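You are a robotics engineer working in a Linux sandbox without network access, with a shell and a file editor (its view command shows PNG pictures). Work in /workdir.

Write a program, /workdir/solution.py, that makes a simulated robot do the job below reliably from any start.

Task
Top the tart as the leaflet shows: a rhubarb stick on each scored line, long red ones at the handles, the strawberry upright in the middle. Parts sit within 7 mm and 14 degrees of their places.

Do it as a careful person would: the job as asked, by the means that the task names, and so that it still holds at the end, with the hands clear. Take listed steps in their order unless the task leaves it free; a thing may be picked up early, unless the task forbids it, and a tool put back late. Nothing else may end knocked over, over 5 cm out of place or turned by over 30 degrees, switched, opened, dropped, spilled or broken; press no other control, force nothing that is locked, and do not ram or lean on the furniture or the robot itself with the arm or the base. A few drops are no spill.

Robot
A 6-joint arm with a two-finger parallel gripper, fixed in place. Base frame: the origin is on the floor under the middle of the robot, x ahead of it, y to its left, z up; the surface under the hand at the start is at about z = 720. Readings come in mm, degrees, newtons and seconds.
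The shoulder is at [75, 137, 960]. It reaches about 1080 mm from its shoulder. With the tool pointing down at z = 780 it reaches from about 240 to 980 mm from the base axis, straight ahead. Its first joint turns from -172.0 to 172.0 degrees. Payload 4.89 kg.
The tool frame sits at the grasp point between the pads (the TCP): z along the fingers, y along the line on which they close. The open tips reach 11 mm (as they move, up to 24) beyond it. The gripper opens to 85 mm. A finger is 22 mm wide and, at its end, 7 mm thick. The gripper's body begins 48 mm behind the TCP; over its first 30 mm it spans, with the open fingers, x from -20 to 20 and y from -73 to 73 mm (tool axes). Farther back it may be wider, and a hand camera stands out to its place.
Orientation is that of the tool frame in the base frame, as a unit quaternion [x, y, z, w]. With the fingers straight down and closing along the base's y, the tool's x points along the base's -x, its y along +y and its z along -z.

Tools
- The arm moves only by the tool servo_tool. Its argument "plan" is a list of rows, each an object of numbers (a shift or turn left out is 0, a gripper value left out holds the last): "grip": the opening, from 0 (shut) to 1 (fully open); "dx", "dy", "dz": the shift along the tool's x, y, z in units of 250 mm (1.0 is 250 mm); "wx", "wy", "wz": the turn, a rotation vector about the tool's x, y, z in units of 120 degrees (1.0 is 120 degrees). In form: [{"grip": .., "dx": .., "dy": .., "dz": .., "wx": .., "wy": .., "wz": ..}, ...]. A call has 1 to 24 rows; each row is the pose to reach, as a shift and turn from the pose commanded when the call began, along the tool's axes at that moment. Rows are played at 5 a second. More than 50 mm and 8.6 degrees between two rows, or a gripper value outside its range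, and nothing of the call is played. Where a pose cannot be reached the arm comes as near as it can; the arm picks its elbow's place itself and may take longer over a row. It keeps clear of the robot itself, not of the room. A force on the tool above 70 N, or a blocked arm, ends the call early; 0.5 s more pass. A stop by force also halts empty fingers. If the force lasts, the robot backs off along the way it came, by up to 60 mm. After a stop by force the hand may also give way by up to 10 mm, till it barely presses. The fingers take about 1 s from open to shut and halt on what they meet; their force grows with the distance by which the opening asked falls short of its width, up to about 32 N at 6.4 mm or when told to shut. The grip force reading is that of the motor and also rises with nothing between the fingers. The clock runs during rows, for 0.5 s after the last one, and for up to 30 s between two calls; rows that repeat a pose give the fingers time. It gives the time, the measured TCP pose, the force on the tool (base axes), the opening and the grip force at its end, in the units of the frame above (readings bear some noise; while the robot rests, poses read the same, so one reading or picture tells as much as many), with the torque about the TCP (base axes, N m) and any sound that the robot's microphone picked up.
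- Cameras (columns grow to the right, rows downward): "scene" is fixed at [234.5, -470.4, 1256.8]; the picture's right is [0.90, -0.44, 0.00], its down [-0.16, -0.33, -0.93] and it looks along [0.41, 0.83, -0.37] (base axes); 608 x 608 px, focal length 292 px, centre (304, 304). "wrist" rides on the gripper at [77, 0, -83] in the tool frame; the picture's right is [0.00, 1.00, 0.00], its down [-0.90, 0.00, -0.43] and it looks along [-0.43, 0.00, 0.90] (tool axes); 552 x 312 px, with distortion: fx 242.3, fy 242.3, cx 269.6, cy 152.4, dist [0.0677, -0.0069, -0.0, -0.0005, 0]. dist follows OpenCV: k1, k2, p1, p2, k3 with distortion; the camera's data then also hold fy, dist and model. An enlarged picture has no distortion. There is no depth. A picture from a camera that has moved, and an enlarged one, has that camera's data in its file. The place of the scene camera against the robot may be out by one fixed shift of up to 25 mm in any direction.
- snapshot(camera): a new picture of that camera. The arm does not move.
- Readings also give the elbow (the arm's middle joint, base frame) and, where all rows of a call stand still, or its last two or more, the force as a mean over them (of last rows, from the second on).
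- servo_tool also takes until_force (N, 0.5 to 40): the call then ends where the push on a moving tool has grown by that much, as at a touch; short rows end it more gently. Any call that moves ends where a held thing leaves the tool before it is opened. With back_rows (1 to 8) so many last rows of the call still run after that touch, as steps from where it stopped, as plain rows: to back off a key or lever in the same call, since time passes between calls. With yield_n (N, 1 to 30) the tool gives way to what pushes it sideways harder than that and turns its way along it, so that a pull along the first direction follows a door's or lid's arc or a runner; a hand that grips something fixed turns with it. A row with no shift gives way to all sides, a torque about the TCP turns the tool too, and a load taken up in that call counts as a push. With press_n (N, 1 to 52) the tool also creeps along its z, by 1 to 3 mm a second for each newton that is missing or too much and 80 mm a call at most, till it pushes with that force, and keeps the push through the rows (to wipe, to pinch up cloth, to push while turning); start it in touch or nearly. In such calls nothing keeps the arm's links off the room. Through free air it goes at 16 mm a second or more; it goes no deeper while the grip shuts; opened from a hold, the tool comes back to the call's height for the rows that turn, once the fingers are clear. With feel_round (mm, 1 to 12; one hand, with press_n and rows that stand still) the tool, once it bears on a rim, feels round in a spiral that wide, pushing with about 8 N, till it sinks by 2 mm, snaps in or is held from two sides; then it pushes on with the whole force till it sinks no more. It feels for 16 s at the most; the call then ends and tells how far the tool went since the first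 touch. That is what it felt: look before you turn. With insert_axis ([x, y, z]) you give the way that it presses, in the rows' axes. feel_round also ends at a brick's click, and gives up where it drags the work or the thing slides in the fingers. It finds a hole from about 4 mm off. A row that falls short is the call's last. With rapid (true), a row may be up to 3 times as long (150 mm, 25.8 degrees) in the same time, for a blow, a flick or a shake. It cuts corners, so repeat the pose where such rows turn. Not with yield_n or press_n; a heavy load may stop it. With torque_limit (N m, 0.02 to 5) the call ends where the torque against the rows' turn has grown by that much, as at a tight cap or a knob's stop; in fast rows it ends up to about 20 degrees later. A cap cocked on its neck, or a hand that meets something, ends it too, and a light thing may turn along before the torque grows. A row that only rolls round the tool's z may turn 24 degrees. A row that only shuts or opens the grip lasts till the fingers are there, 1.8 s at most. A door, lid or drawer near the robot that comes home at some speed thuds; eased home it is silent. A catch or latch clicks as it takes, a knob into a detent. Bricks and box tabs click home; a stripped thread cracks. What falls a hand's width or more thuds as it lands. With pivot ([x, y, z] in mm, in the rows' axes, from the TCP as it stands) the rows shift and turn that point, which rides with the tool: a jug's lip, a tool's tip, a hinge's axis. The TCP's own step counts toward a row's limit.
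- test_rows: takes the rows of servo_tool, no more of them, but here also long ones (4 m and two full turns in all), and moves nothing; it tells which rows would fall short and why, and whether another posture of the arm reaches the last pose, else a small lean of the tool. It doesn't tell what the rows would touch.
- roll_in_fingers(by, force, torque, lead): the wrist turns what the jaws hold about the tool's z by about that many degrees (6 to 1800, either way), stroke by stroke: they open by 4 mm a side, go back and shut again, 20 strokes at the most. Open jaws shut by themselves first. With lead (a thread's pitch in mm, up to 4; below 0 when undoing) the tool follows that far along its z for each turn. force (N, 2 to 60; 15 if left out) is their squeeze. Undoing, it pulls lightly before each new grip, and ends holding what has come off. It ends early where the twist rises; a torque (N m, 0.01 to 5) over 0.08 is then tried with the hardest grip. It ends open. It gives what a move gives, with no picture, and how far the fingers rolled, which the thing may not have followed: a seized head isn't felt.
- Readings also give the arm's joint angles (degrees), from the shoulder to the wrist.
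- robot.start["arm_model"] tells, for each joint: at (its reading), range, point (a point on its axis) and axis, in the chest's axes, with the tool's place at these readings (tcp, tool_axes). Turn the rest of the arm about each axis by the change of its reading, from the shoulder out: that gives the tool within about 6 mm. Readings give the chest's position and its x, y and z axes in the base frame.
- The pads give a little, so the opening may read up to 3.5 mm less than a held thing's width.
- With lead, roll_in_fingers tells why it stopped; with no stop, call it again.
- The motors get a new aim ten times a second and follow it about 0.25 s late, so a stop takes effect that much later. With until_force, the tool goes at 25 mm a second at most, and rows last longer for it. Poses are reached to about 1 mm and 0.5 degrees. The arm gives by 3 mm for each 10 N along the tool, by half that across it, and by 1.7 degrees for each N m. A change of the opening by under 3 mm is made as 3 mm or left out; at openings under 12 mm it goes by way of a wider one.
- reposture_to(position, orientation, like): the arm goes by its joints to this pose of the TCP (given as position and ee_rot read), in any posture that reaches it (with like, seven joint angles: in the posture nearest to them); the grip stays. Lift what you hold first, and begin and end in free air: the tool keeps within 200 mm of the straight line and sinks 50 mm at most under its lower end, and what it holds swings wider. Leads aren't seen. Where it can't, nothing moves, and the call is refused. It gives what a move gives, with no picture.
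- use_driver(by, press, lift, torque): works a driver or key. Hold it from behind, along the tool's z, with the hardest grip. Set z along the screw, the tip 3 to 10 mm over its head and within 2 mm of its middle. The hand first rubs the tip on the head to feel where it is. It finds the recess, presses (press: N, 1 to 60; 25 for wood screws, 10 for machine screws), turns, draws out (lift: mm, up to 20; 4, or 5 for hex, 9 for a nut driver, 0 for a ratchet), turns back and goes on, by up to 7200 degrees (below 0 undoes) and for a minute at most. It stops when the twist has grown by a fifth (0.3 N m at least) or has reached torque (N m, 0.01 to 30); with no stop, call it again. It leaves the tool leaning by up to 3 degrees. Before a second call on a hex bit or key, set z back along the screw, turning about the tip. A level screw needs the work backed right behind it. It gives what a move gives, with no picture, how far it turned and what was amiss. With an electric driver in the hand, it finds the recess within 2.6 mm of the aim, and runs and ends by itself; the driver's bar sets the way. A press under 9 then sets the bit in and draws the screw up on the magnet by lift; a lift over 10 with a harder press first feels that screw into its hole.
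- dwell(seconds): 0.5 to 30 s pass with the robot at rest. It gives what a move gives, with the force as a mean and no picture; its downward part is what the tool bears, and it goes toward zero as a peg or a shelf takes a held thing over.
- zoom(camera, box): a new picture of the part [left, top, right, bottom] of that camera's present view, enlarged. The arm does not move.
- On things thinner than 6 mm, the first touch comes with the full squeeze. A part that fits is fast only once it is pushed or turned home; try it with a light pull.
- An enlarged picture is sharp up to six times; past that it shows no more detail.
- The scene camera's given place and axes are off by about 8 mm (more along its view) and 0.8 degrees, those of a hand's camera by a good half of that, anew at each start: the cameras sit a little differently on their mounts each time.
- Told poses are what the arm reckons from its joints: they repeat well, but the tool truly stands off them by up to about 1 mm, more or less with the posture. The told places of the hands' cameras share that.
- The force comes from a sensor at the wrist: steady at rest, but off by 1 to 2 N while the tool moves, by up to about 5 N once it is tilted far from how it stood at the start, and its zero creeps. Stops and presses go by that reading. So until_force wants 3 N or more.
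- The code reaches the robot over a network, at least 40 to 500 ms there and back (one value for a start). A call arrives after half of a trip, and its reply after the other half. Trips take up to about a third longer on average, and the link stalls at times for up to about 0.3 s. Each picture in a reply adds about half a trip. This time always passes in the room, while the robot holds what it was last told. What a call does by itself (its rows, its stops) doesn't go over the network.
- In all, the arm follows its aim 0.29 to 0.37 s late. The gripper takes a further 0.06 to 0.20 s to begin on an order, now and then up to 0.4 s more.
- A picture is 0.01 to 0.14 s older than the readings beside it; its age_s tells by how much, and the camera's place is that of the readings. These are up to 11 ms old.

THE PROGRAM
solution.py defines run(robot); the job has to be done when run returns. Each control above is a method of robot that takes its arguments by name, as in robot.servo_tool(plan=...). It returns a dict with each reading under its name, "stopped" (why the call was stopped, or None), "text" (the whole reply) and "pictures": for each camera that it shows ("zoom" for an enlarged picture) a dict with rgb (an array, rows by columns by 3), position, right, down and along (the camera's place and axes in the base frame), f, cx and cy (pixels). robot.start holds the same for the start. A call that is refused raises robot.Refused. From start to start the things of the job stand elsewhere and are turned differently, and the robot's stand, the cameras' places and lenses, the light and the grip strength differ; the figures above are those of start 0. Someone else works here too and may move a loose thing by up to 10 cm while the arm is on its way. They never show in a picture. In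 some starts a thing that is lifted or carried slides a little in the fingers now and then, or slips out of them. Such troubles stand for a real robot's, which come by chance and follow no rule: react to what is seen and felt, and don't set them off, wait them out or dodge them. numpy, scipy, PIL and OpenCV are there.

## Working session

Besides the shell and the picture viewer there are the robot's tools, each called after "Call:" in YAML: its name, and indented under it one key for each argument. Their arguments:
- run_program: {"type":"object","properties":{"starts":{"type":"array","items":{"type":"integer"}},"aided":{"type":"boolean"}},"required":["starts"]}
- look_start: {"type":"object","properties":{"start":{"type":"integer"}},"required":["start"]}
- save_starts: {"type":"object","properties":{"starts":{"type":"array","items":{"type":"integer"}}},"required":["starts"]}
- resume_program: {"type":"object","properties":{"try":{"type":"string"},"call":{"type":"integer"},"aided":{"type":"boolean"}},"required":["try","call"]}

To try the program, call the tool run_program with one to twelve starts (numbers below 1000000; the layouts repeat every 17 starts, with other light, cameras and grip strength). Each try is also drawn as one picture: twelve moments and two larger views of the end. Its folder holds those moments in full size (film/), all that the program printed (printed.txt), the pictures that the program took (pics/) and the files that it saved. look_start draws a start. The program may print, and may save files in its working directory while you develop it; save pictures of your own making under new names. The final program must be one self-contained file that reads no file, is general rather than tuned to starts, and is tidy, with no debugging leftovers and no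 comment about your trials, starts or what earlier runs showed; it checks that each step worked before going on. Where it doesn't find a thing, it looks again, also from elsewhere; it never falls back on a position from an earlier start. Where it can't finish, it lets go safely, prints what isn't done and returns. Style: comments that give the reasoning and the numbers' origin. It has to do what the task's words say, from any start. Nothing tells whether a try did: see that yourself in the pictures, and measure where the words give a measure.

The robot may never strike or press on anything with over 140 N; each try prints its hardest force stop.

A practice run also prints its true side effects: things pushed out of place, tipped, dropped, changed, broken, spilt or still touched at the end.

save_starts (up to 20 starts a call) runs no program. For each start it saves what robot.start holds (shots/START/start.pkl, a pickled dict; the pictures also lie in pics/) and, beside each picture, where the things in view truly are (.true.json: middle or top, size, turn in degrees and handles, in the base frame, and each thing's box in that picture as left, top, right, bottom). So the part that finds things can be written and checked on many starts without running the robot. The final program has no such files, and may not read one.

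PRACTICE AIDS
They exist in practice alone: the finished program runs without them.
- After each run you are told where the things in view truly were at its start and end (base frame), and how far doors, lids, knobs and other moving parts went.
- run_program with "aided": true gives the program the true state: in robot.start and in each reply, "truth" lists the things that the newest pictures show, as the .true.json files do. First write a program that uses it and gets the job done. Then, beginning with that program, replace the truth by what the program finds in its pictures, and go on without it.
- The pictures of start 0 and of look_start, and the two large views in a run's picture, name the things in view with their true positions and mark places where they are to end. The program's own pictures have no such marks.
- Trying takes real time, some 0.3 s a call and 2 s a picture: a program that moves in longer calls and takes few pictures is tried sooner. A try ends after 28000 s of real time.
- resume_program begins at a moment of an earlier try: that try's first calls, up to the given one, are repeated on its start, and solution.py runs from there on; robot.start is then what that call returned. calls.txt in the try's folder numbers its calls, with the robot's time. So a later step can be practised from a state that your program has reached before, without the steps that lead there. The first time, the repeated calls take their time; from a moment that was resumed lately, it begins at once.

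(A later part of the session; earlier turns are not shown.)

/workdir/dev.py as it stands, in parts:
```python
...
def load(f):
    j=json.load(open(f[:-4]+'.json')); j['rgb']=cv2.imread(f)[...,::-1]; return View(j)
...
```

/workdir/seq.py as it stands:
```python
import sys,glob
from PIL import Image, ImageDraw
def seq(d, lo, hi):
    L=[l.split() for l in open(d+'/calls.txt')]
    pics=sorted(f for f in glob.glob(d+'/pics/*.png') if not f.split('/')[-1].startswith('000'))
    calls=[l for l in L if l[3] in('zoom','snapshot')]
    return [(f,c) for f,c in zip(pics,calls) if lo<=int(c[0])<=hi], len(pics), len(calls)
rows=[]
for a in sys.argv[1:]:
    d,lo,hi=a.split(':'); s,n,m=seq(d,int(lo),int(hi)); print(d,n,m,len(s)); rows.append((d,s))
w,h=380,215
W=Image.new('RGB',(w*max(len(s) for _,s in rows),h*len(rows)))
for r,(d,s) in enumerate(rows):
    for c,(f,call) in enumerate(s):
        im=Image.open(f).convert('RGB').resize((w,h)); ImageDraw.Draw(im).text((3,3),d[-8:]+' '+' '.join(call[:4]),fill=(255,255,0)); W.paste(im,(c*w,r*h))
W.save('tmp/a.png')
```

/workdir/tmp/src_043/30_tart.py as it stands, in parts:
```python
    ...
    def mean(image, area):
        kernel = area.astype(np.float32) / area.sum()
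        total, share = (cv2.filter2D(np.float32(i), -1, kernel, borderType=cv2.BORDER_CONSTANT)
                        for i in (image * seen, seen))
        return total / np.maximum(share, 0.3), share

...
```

View /workdir/tmp/e046_1.png

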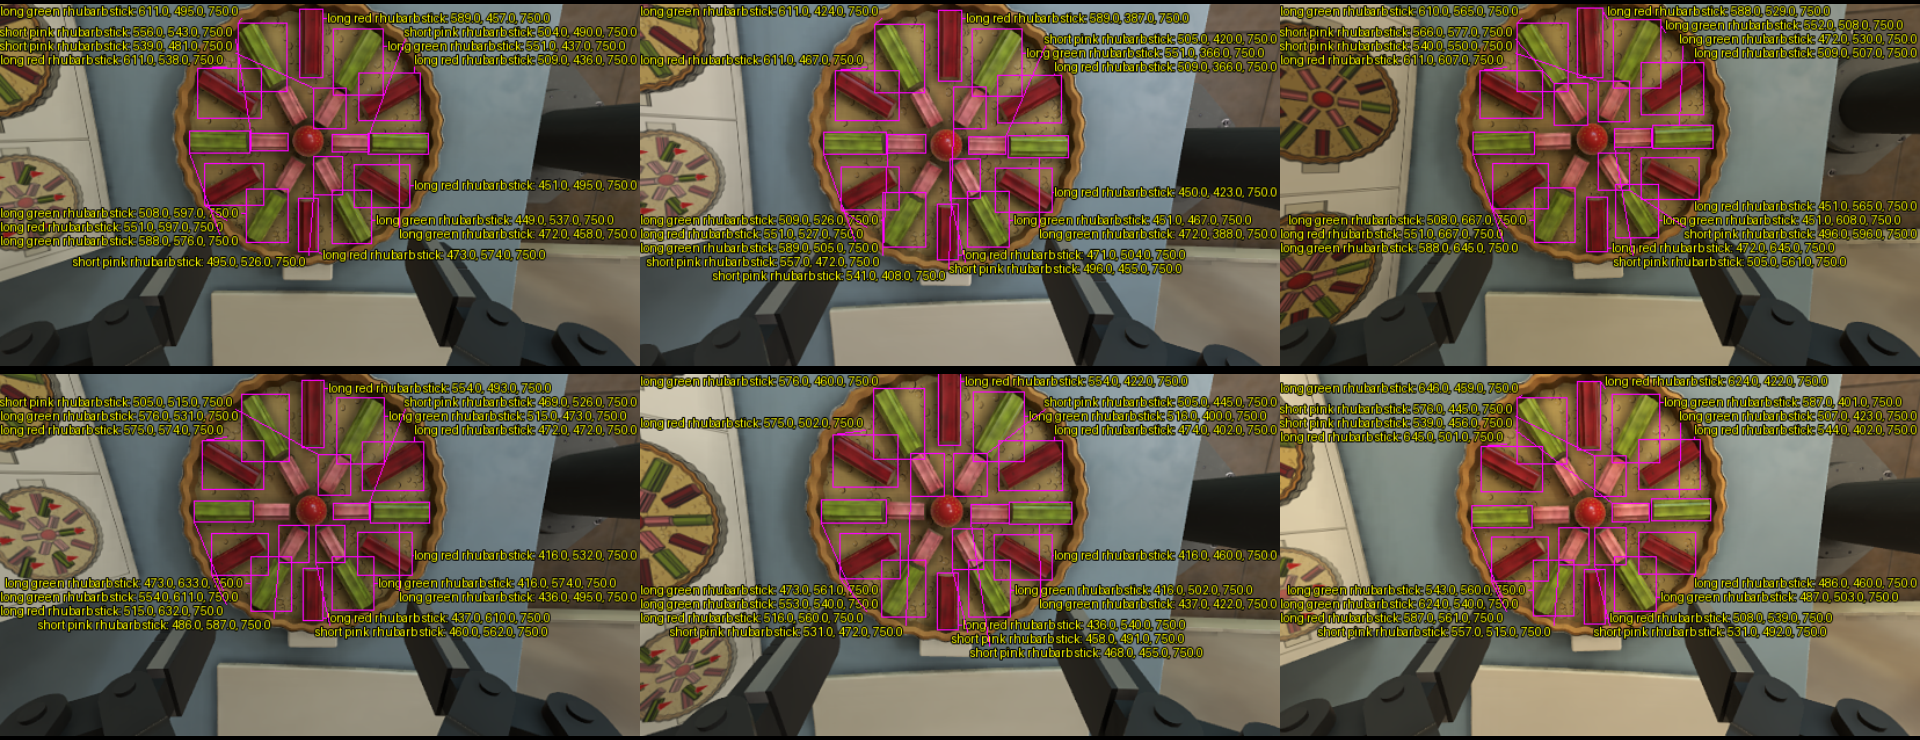

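View /workdir/tmp/e046_2.png

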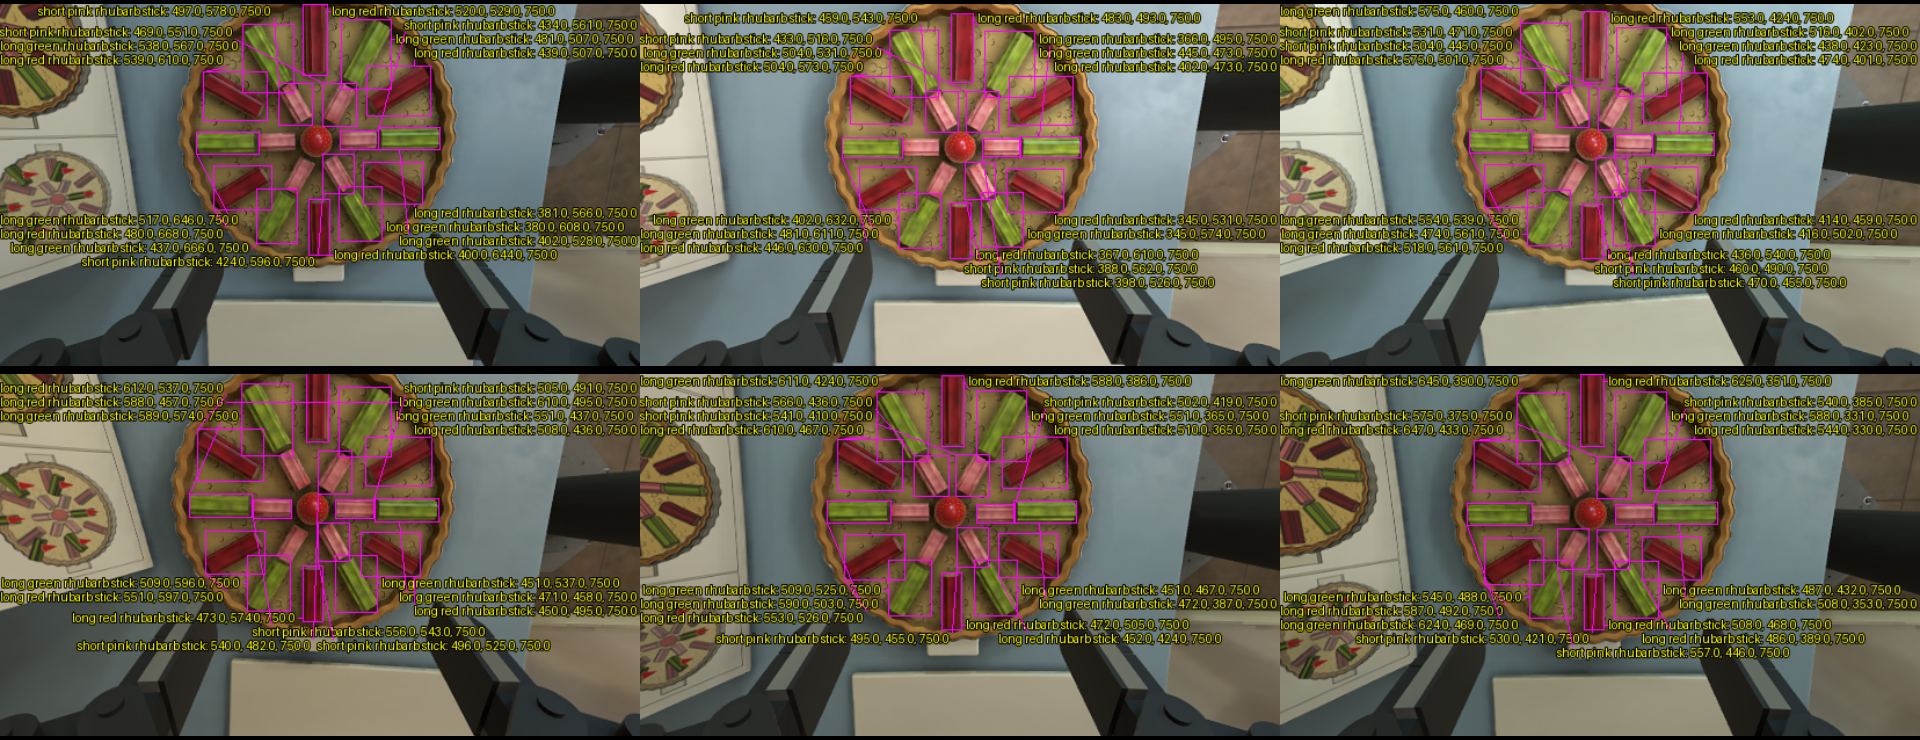

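```bash
cd /workdir && show(){ echo "== $1: $(sed -n "$2,$3p" runs/046_start$1/calls.txt | awk '{printf "%s:%s:%s ", $1,$2,substr($4,1,4)}')"; }; show 128 252 267; show 129 154 167; show 130 70 81; show 130 189 201; show 135 152 164; show 144 153 165; show 144 234 246; show 160 110 120; show 160 303 333
python3 seq.py runs/046_start128:254:266 runs/046_start129:156:168 runs/046_start130:73:82 runs/046_start130:191:202 runs/046_start135:153:165 && cp tmp/a.png tmp/s1.png
python3 seq.py runs/046_start144:153:166 runs/046_start144:235:247 runs/046_start160:309:316 runs/046_start160:320:327 && cp tmp/a.png tmp/s2.png
```

```text
== 128: 252:637.9:serv 253:638.2:zoom 254:643.0:serv 255:644.7:serv 256:646.4:serv 257:648.1:serv 258:649.8:serv 259:651.8:serv 260:652.1:snap 261:661.9:serv 262:662.2:zoom 263:666.5:serv 264:666.8:snap 265:681.0:serv 266:681.3:zoom 267:686.1:serv 
== 129: 154:399.6:serv 155:402.8:serv 156:403.0:zoom 157:408.2:serv 158:409.9:serv 159:411.8:serv 160:412.1:zoom 161:416.4:serv 162:416.7:zoom 163:428.5:serv 164:428.8:snap 165:437.7:serv 166:438.0:zoom 167:441.8:serv 
== 130: 70:178.6:serv 71:180.5:serv 72:180.7:zoom 73:186.2:serv 74:186.4:zoom 75:193.0:serv 76:193.2:zoom 77:195.7:serv 78:195.9:snap 79:205.7:serv 80:205.9:zoom 81:212.0:serv 
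== 130: 189:473.4:serv 190:476.6:serv 191:476.8:zoom 192:481.3:serv 193:482.8:serv 194:484.4:serv 195:487.0:serv 196:491.8:serv 197:493.1:serv 198:493.3:snap 199:500.8:serv 200:501.0:zoom 201:503.9:serv 
== 135: 152:358.4:serv 153:358.5:zoom 154:363.3:serv 155:364.9:serv 156:366.7:serv 157:366.9:zoom 158:371.2:serv 159:371.4:zoom 160:375.6:serv 161:375.8:snap 162:386.0:serv 163:386.1:zoom 164:389.7:serv 
== 144: 153:364.8:zoom 154:369.2:serv 155:369.4:zoom 156:373.4:serv 157:373.5:zoom 158:378.4:serv 159:379.9:serv 160:382.4:serv 161:386.8:serv 162:386.9:snap 163:396.2:serv 164:396.3:zoom 165:400.3:serv 
== 144: 234:555.9:serv 235:556.0:zoom 236:560.9:serv 237:562.4:serv 238:564.0:serv 239:565.6:serv 240:567.4:serv 241:570.7:serv 242:571.9:serv 243:572.0:snap 244:579.6:serv 245:579.8:zoom 246:583.2:serv 
== 160: 110:276.2:serv 111:277.9:serv 112:279.9:serv 113:280.1:zoom 114:289.1:serv 115:289.4:zoom 116:301.8:serv 117:302.1:snap 118:319.6:serv 119:319.9:zoom 120:327.2:serv 
== 160: 303:761.8:serv 304:764.2:serv 305:765.6:serv 306:772.0:serv 307:774.7:serv 308:775.0:zoom 309:780.2:serv 310:781.7:serv 311:783.6:serv 312:783.9:zoom 313:789.2:serv 314:789.5:snap 315:790.5:zoom 316:791.0:zoom 317:791.5:zoom 318:791.9:zoom 319:796.6:serv 320:796.9:snap 321:797.9:zoom 322:801.9:serv 323:802.2:zoom 324:805.1:serv 325:805.4:zoom 326:809.4:serv 327:809.8:snap 328:810.7:zoom 329:811.2:zoom 330:811.8:zoom 331:812.2:zoom 332:816.8:serv 333:817.1:snap 
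runs/046_start128 112 112 4
runs/046_start129 136 136 5
runs/046_start130 121 121 5
runs/046_start130 121 121 4
runs/046_start135 111 111 6
runs/046_start144 123 123 6
runs/046_start144 123 123 4
runs/046_start160 114 114 4
runs/046_start160 114 114 5
```

View /workdir/tmp/s1.png

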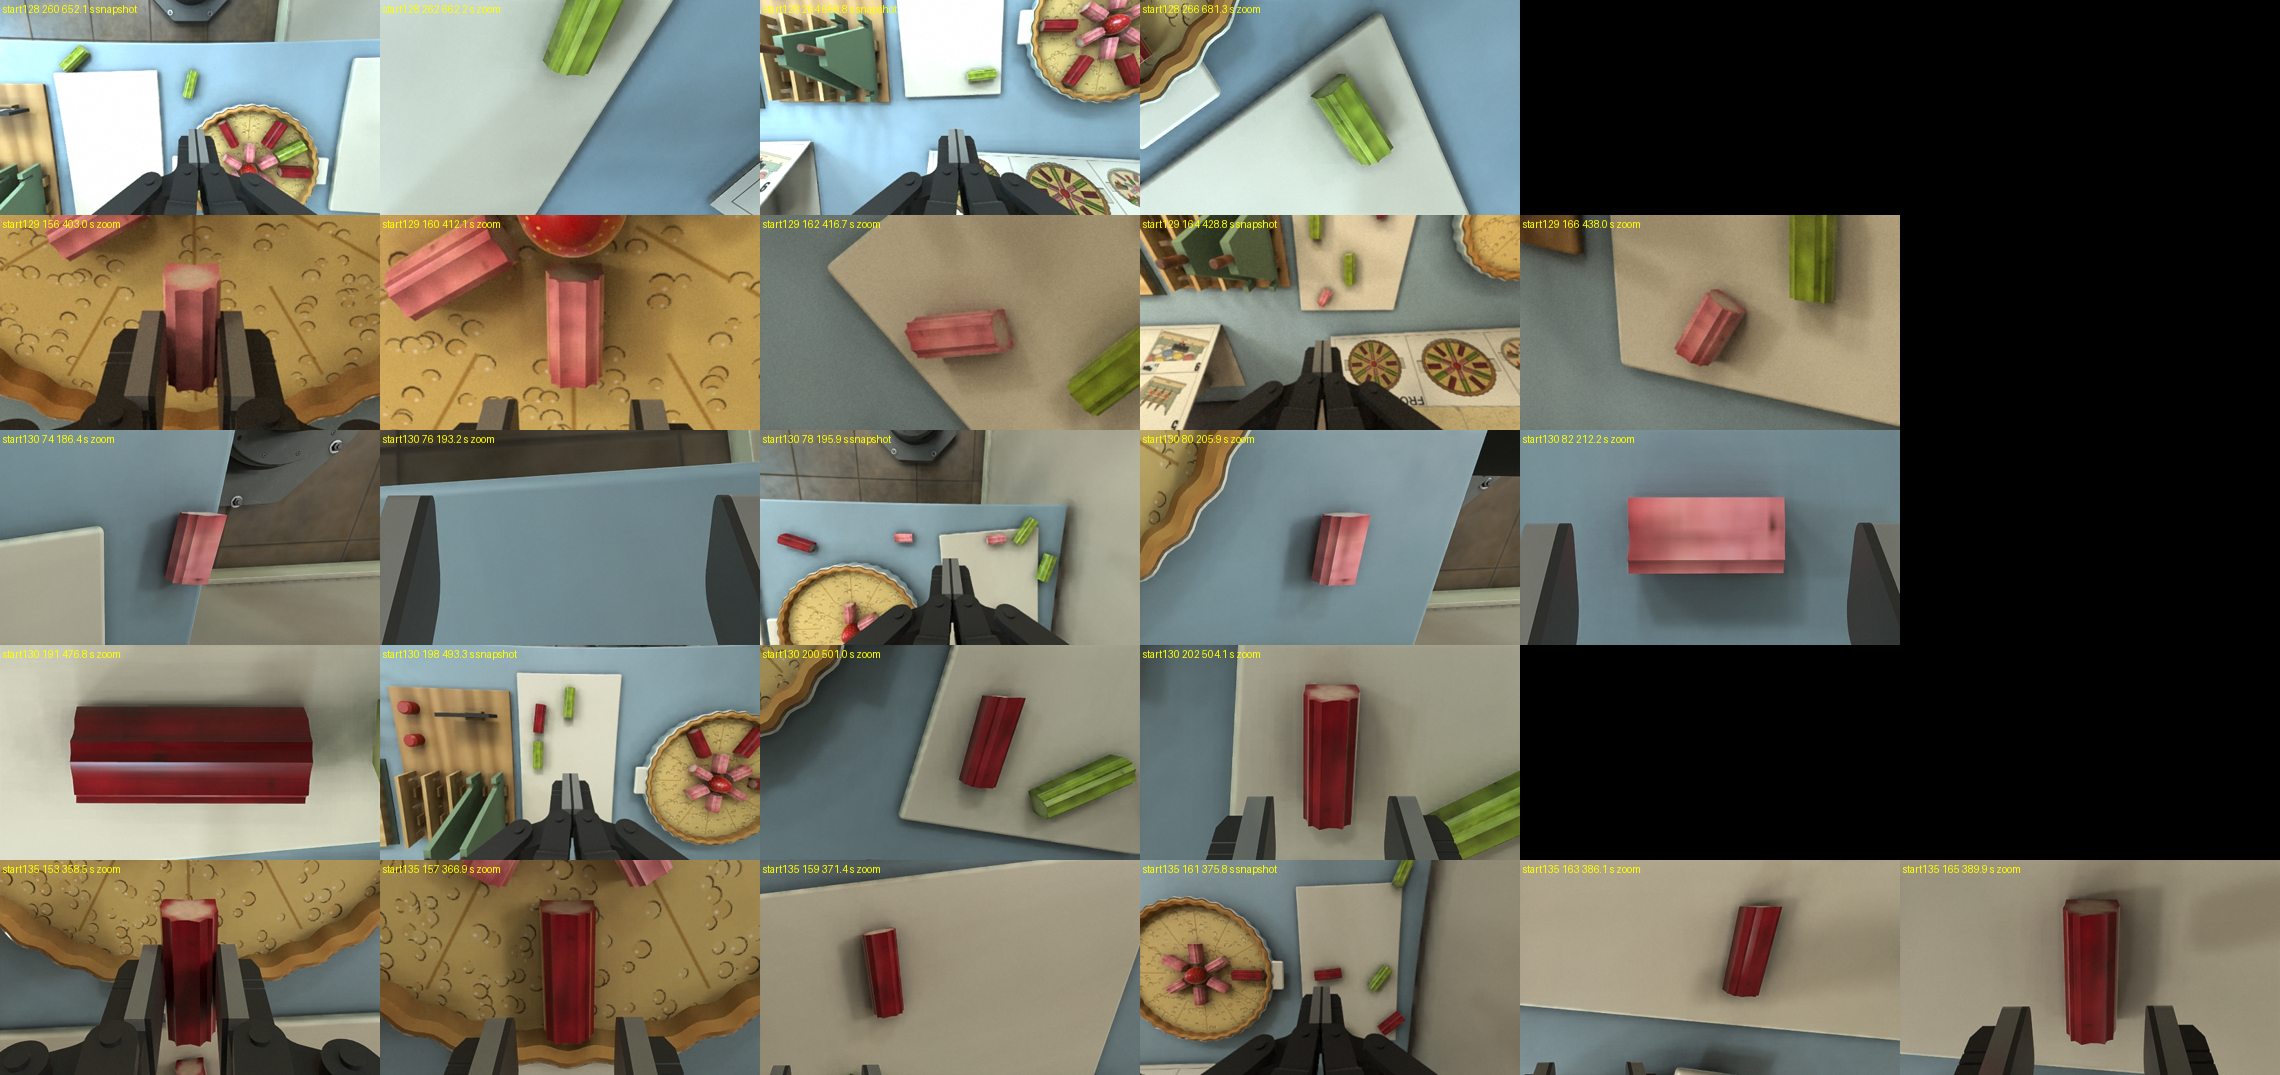

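View /workdir/tmp/s2.png

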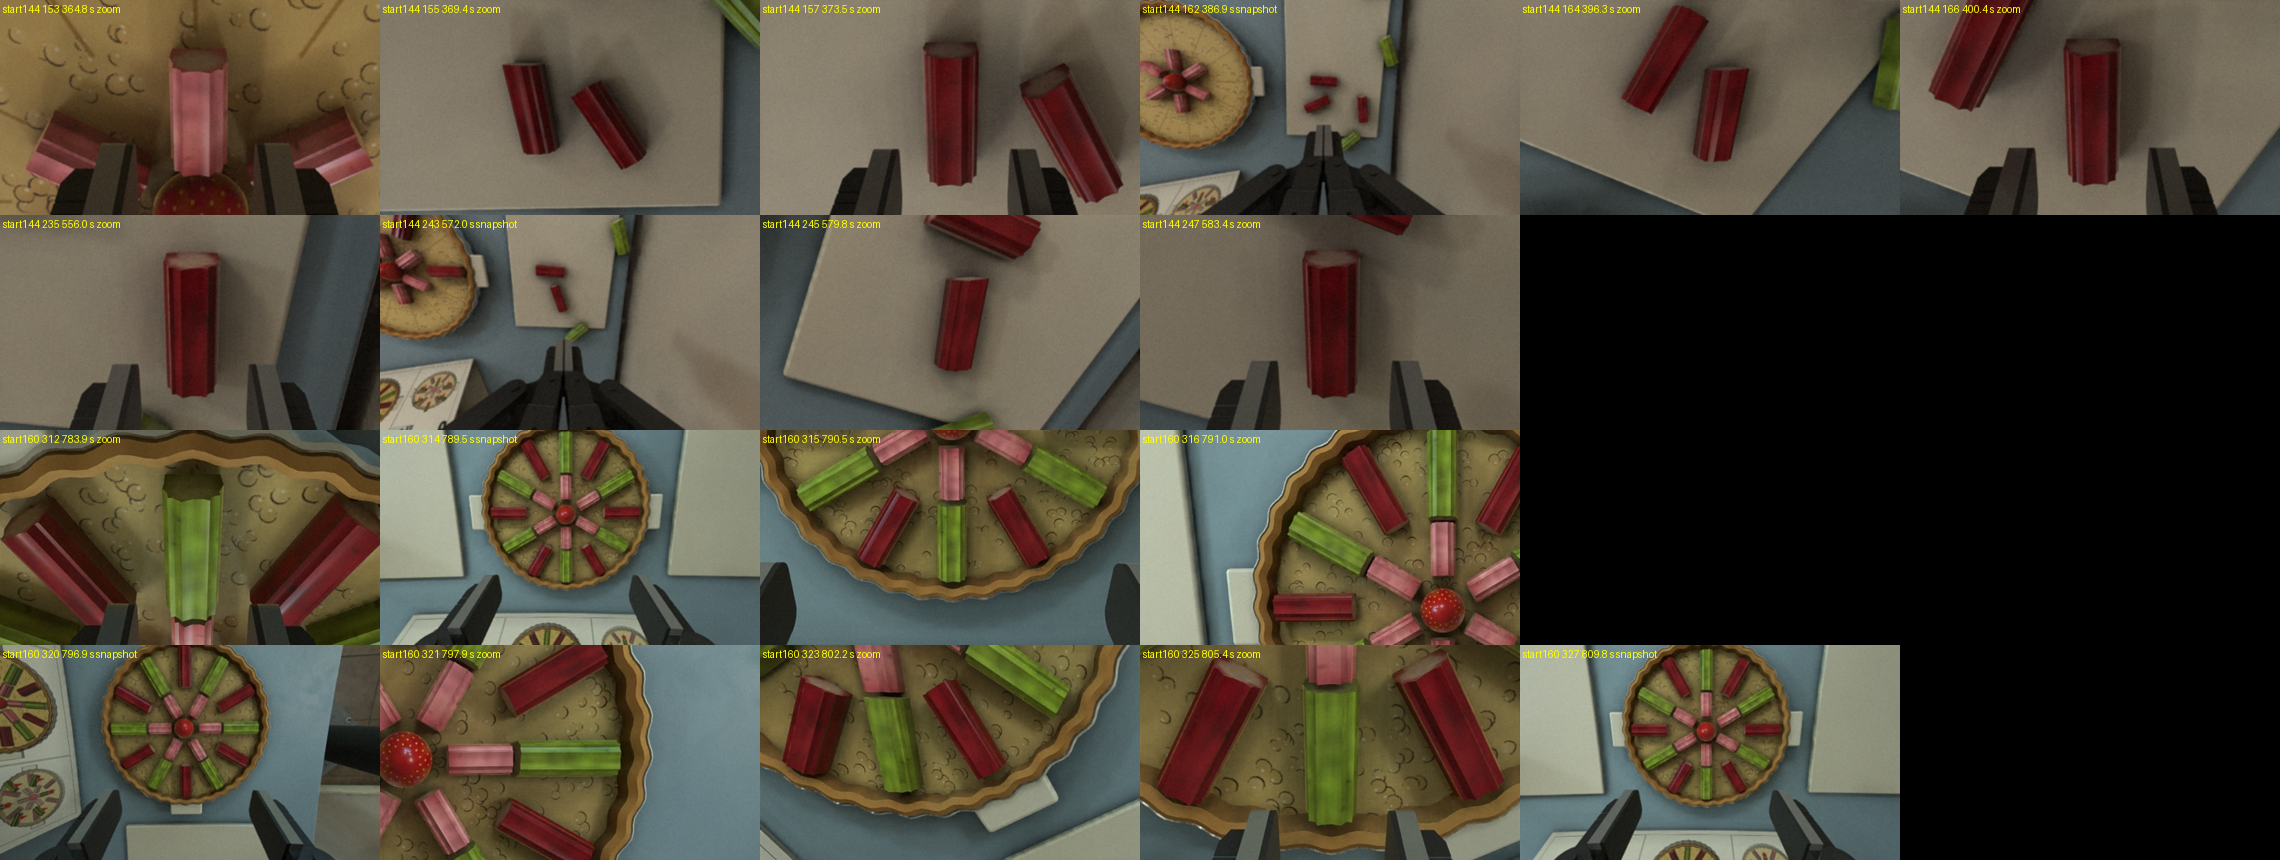

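```bash
cd /workdir && ls runs/046_start160/film | head -30; ls shots | tr '\n' ' '; ls shots/0 shots/0/pics; python3 - <<'E'
import json,glob
f=glob.glob('/workdir/shots/0/**/*scene*.true.json',recursive=True)[0]
d=json.load(open(f))
print(type(d), len(d))
for t in (d if isinstance(d,list) else d.get('things',[])):
    if 'rhubarb' not in json.dumps(t): print(t)
E
```

```text
00_0s.png
01_29s.png
02_65s.png
03_116s.png
04_152s.png
05_195s.png
06_262s.png
07_340s.png
08_423s.png
09_524s.png
10_691s.png
11_817s.png
0 1 10 11 12 13 14 15 16 17 18 19 2 20 21 22 23 24 25 26 27 28 29 3 30 31 32 33 4 5 6 7 8 9 shots/0:
pics
start.pkl

shots/0/pics:
000_scene.json
000_scene.png
000_scene.true.json
000_wrist.json
000_wrist.png
000_wrist.true.json
<class 'dict'> 2
```

```bash
cd /workdir && python3 - <<'E'
import json,glob,numpy as np
d=json.load(open('shots/0/pics/000_scene.true.json'))
print({k:(len(v) if hasattr(v,'__len__') else v) for k,v in d.items()})
for v in d.values():
    if isinstance(v,list):
        for t in v:
            if 'rhubarb' not in json.dumps(t): print(str(t)[:260])
# true end poses as told by run 046 (x, y, turn); order: red/green alternating x6, then 4 pink
E_={
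140:"451 565 -165;508 667 105;509 507 75;451 608 -15;551 667 75;610 565 165;588 529 136;588 645 45;611 607 -165;472 530 45;472 645 -46;552 508 -75;496 596 165;505 561 45;540 550 -75;566 577 -15",
144:"437 610 -45;473 633 -76;416 532 -165;416 574 -15;575 574 15;576 531 -15;472 472 75;554 611 -135;554 493 135;436 495 45;515 632 75;515 473 106;460 562 165;469 526 -135;505 515 -75;486 587 105",
135:"436 540 -45;473 561 105;474 402 75;553 540 -135;516 560 75;576 460 -15;554 422 -45;416 502 -15;575 502 15;437 422 45;416 460 15;516 400 105;458 491 165;505 445 -75;468 455 45;531 472 -14",
129:"645 501 -165;543 560 105;486 460 15;624 540 44;587 561 75;646 459 -15;544 402 75;487 503 165;624 422 135;507 423 45;508 539 135;587 401 -75;531 492 165;539 456 -135;576 445 105;557 515 105",
166:"381 566 16;517 646 -135;439 507 -105;380 608 -15;480 668 75;481 507 105;520 529 135;437 666 -75;539 610 16;402 528 45;400 644 136;538 567 -15;424 596 -15;434 561 -134;469 551 -74;497 578 165",
128:"345 531 -165;402 632 105;402 473 -105;345 574 -15;504 573 -165;504 531 -15;483 493 -46;481 611 45;446 630 -105;445 473 105;367 610 -46;366 495 45;388 562 165;398 526 -136;433 516 105;459 543 165",
130:"553 424 135;554 539 45;414 459 -165;416 502 -15;575 501 15;575 460 -15;474 401 76;474 561 -75;518 561 75;438 423 45;436 540 -45;516 402 106;504 445 105;460 490 -15;470 455 -136;531 471 164",
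122:"473 574 -45;509 596 105;508 436 -105;589 574 -135;551 597 75;551 437 105;588 457 136;451 537 165;612 537 15;471 458 45;450 495 15;610 495 165;556 543 -135;505 491 45;496 525 165;540 482 104",
119:"472 505 135;509 525 -75;510 365 75;451 467 165;610 467 15;611 424 165;588 386 135;590 503 -135;553 526 -105;472 387 -135;452 424 15;551 365 -75;495 455 165;502 419 45;541 410 -75;566 436 165",
160:"508 468 135;545 488 -75;544 330 75;487 432 -15;587 492 76;645 390 165;625 351 135;624 469 45;647 433 15;508 353 45;486 389 15;588 331 105;530 421 165;540 385 -135;575 375 -75;557 446 -75"}
u=lambda a:np.array([np.cos(np.radians(a)),np.sin(np.radians(a))])
for s,t in E_.items():
    P=np.array([list(map(float,r.split())) for r in t.split(';')])
    c=P[:12,:2].mean(0); worst=[0,0]
    for i,(x,y,a) in enumerate(P):
        r,first=(37,-15) if i>=12 else (82.5,15 if i%2==0 else -15)
        mm,ang=min((np.linalg.norm([x,y]-c-r*u(first+60*k)),first+60*k) for k in range(6))
        worst=[max(worst[0],mm),max(worst[1],abs((a-ang+90)%180-90))]
    print(s,c.round(1),np.round(worst,1))
E
```

```text
{'time_s': 0.0, 'things': 16}
140 [530.2 586.9] [1.7 1. ]
144 [494.9 552.5] [1.8 1. ]
135 [495.2 480.9] [1.5 1. ]
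129 [565.7 480.9] [1.9 1. ]
166 [459.5 587.2] [2.2 1. ]
128 [424.2 552.2] [1.9 1. ]
130 [495.2 481.1] [1.7 1. ]
122 [530.2 516.1] [2.1 1. ]
119 [530.8 445.3] [2.6 0. ]
160 [566.2 410.5] [2.2 1. ]
```

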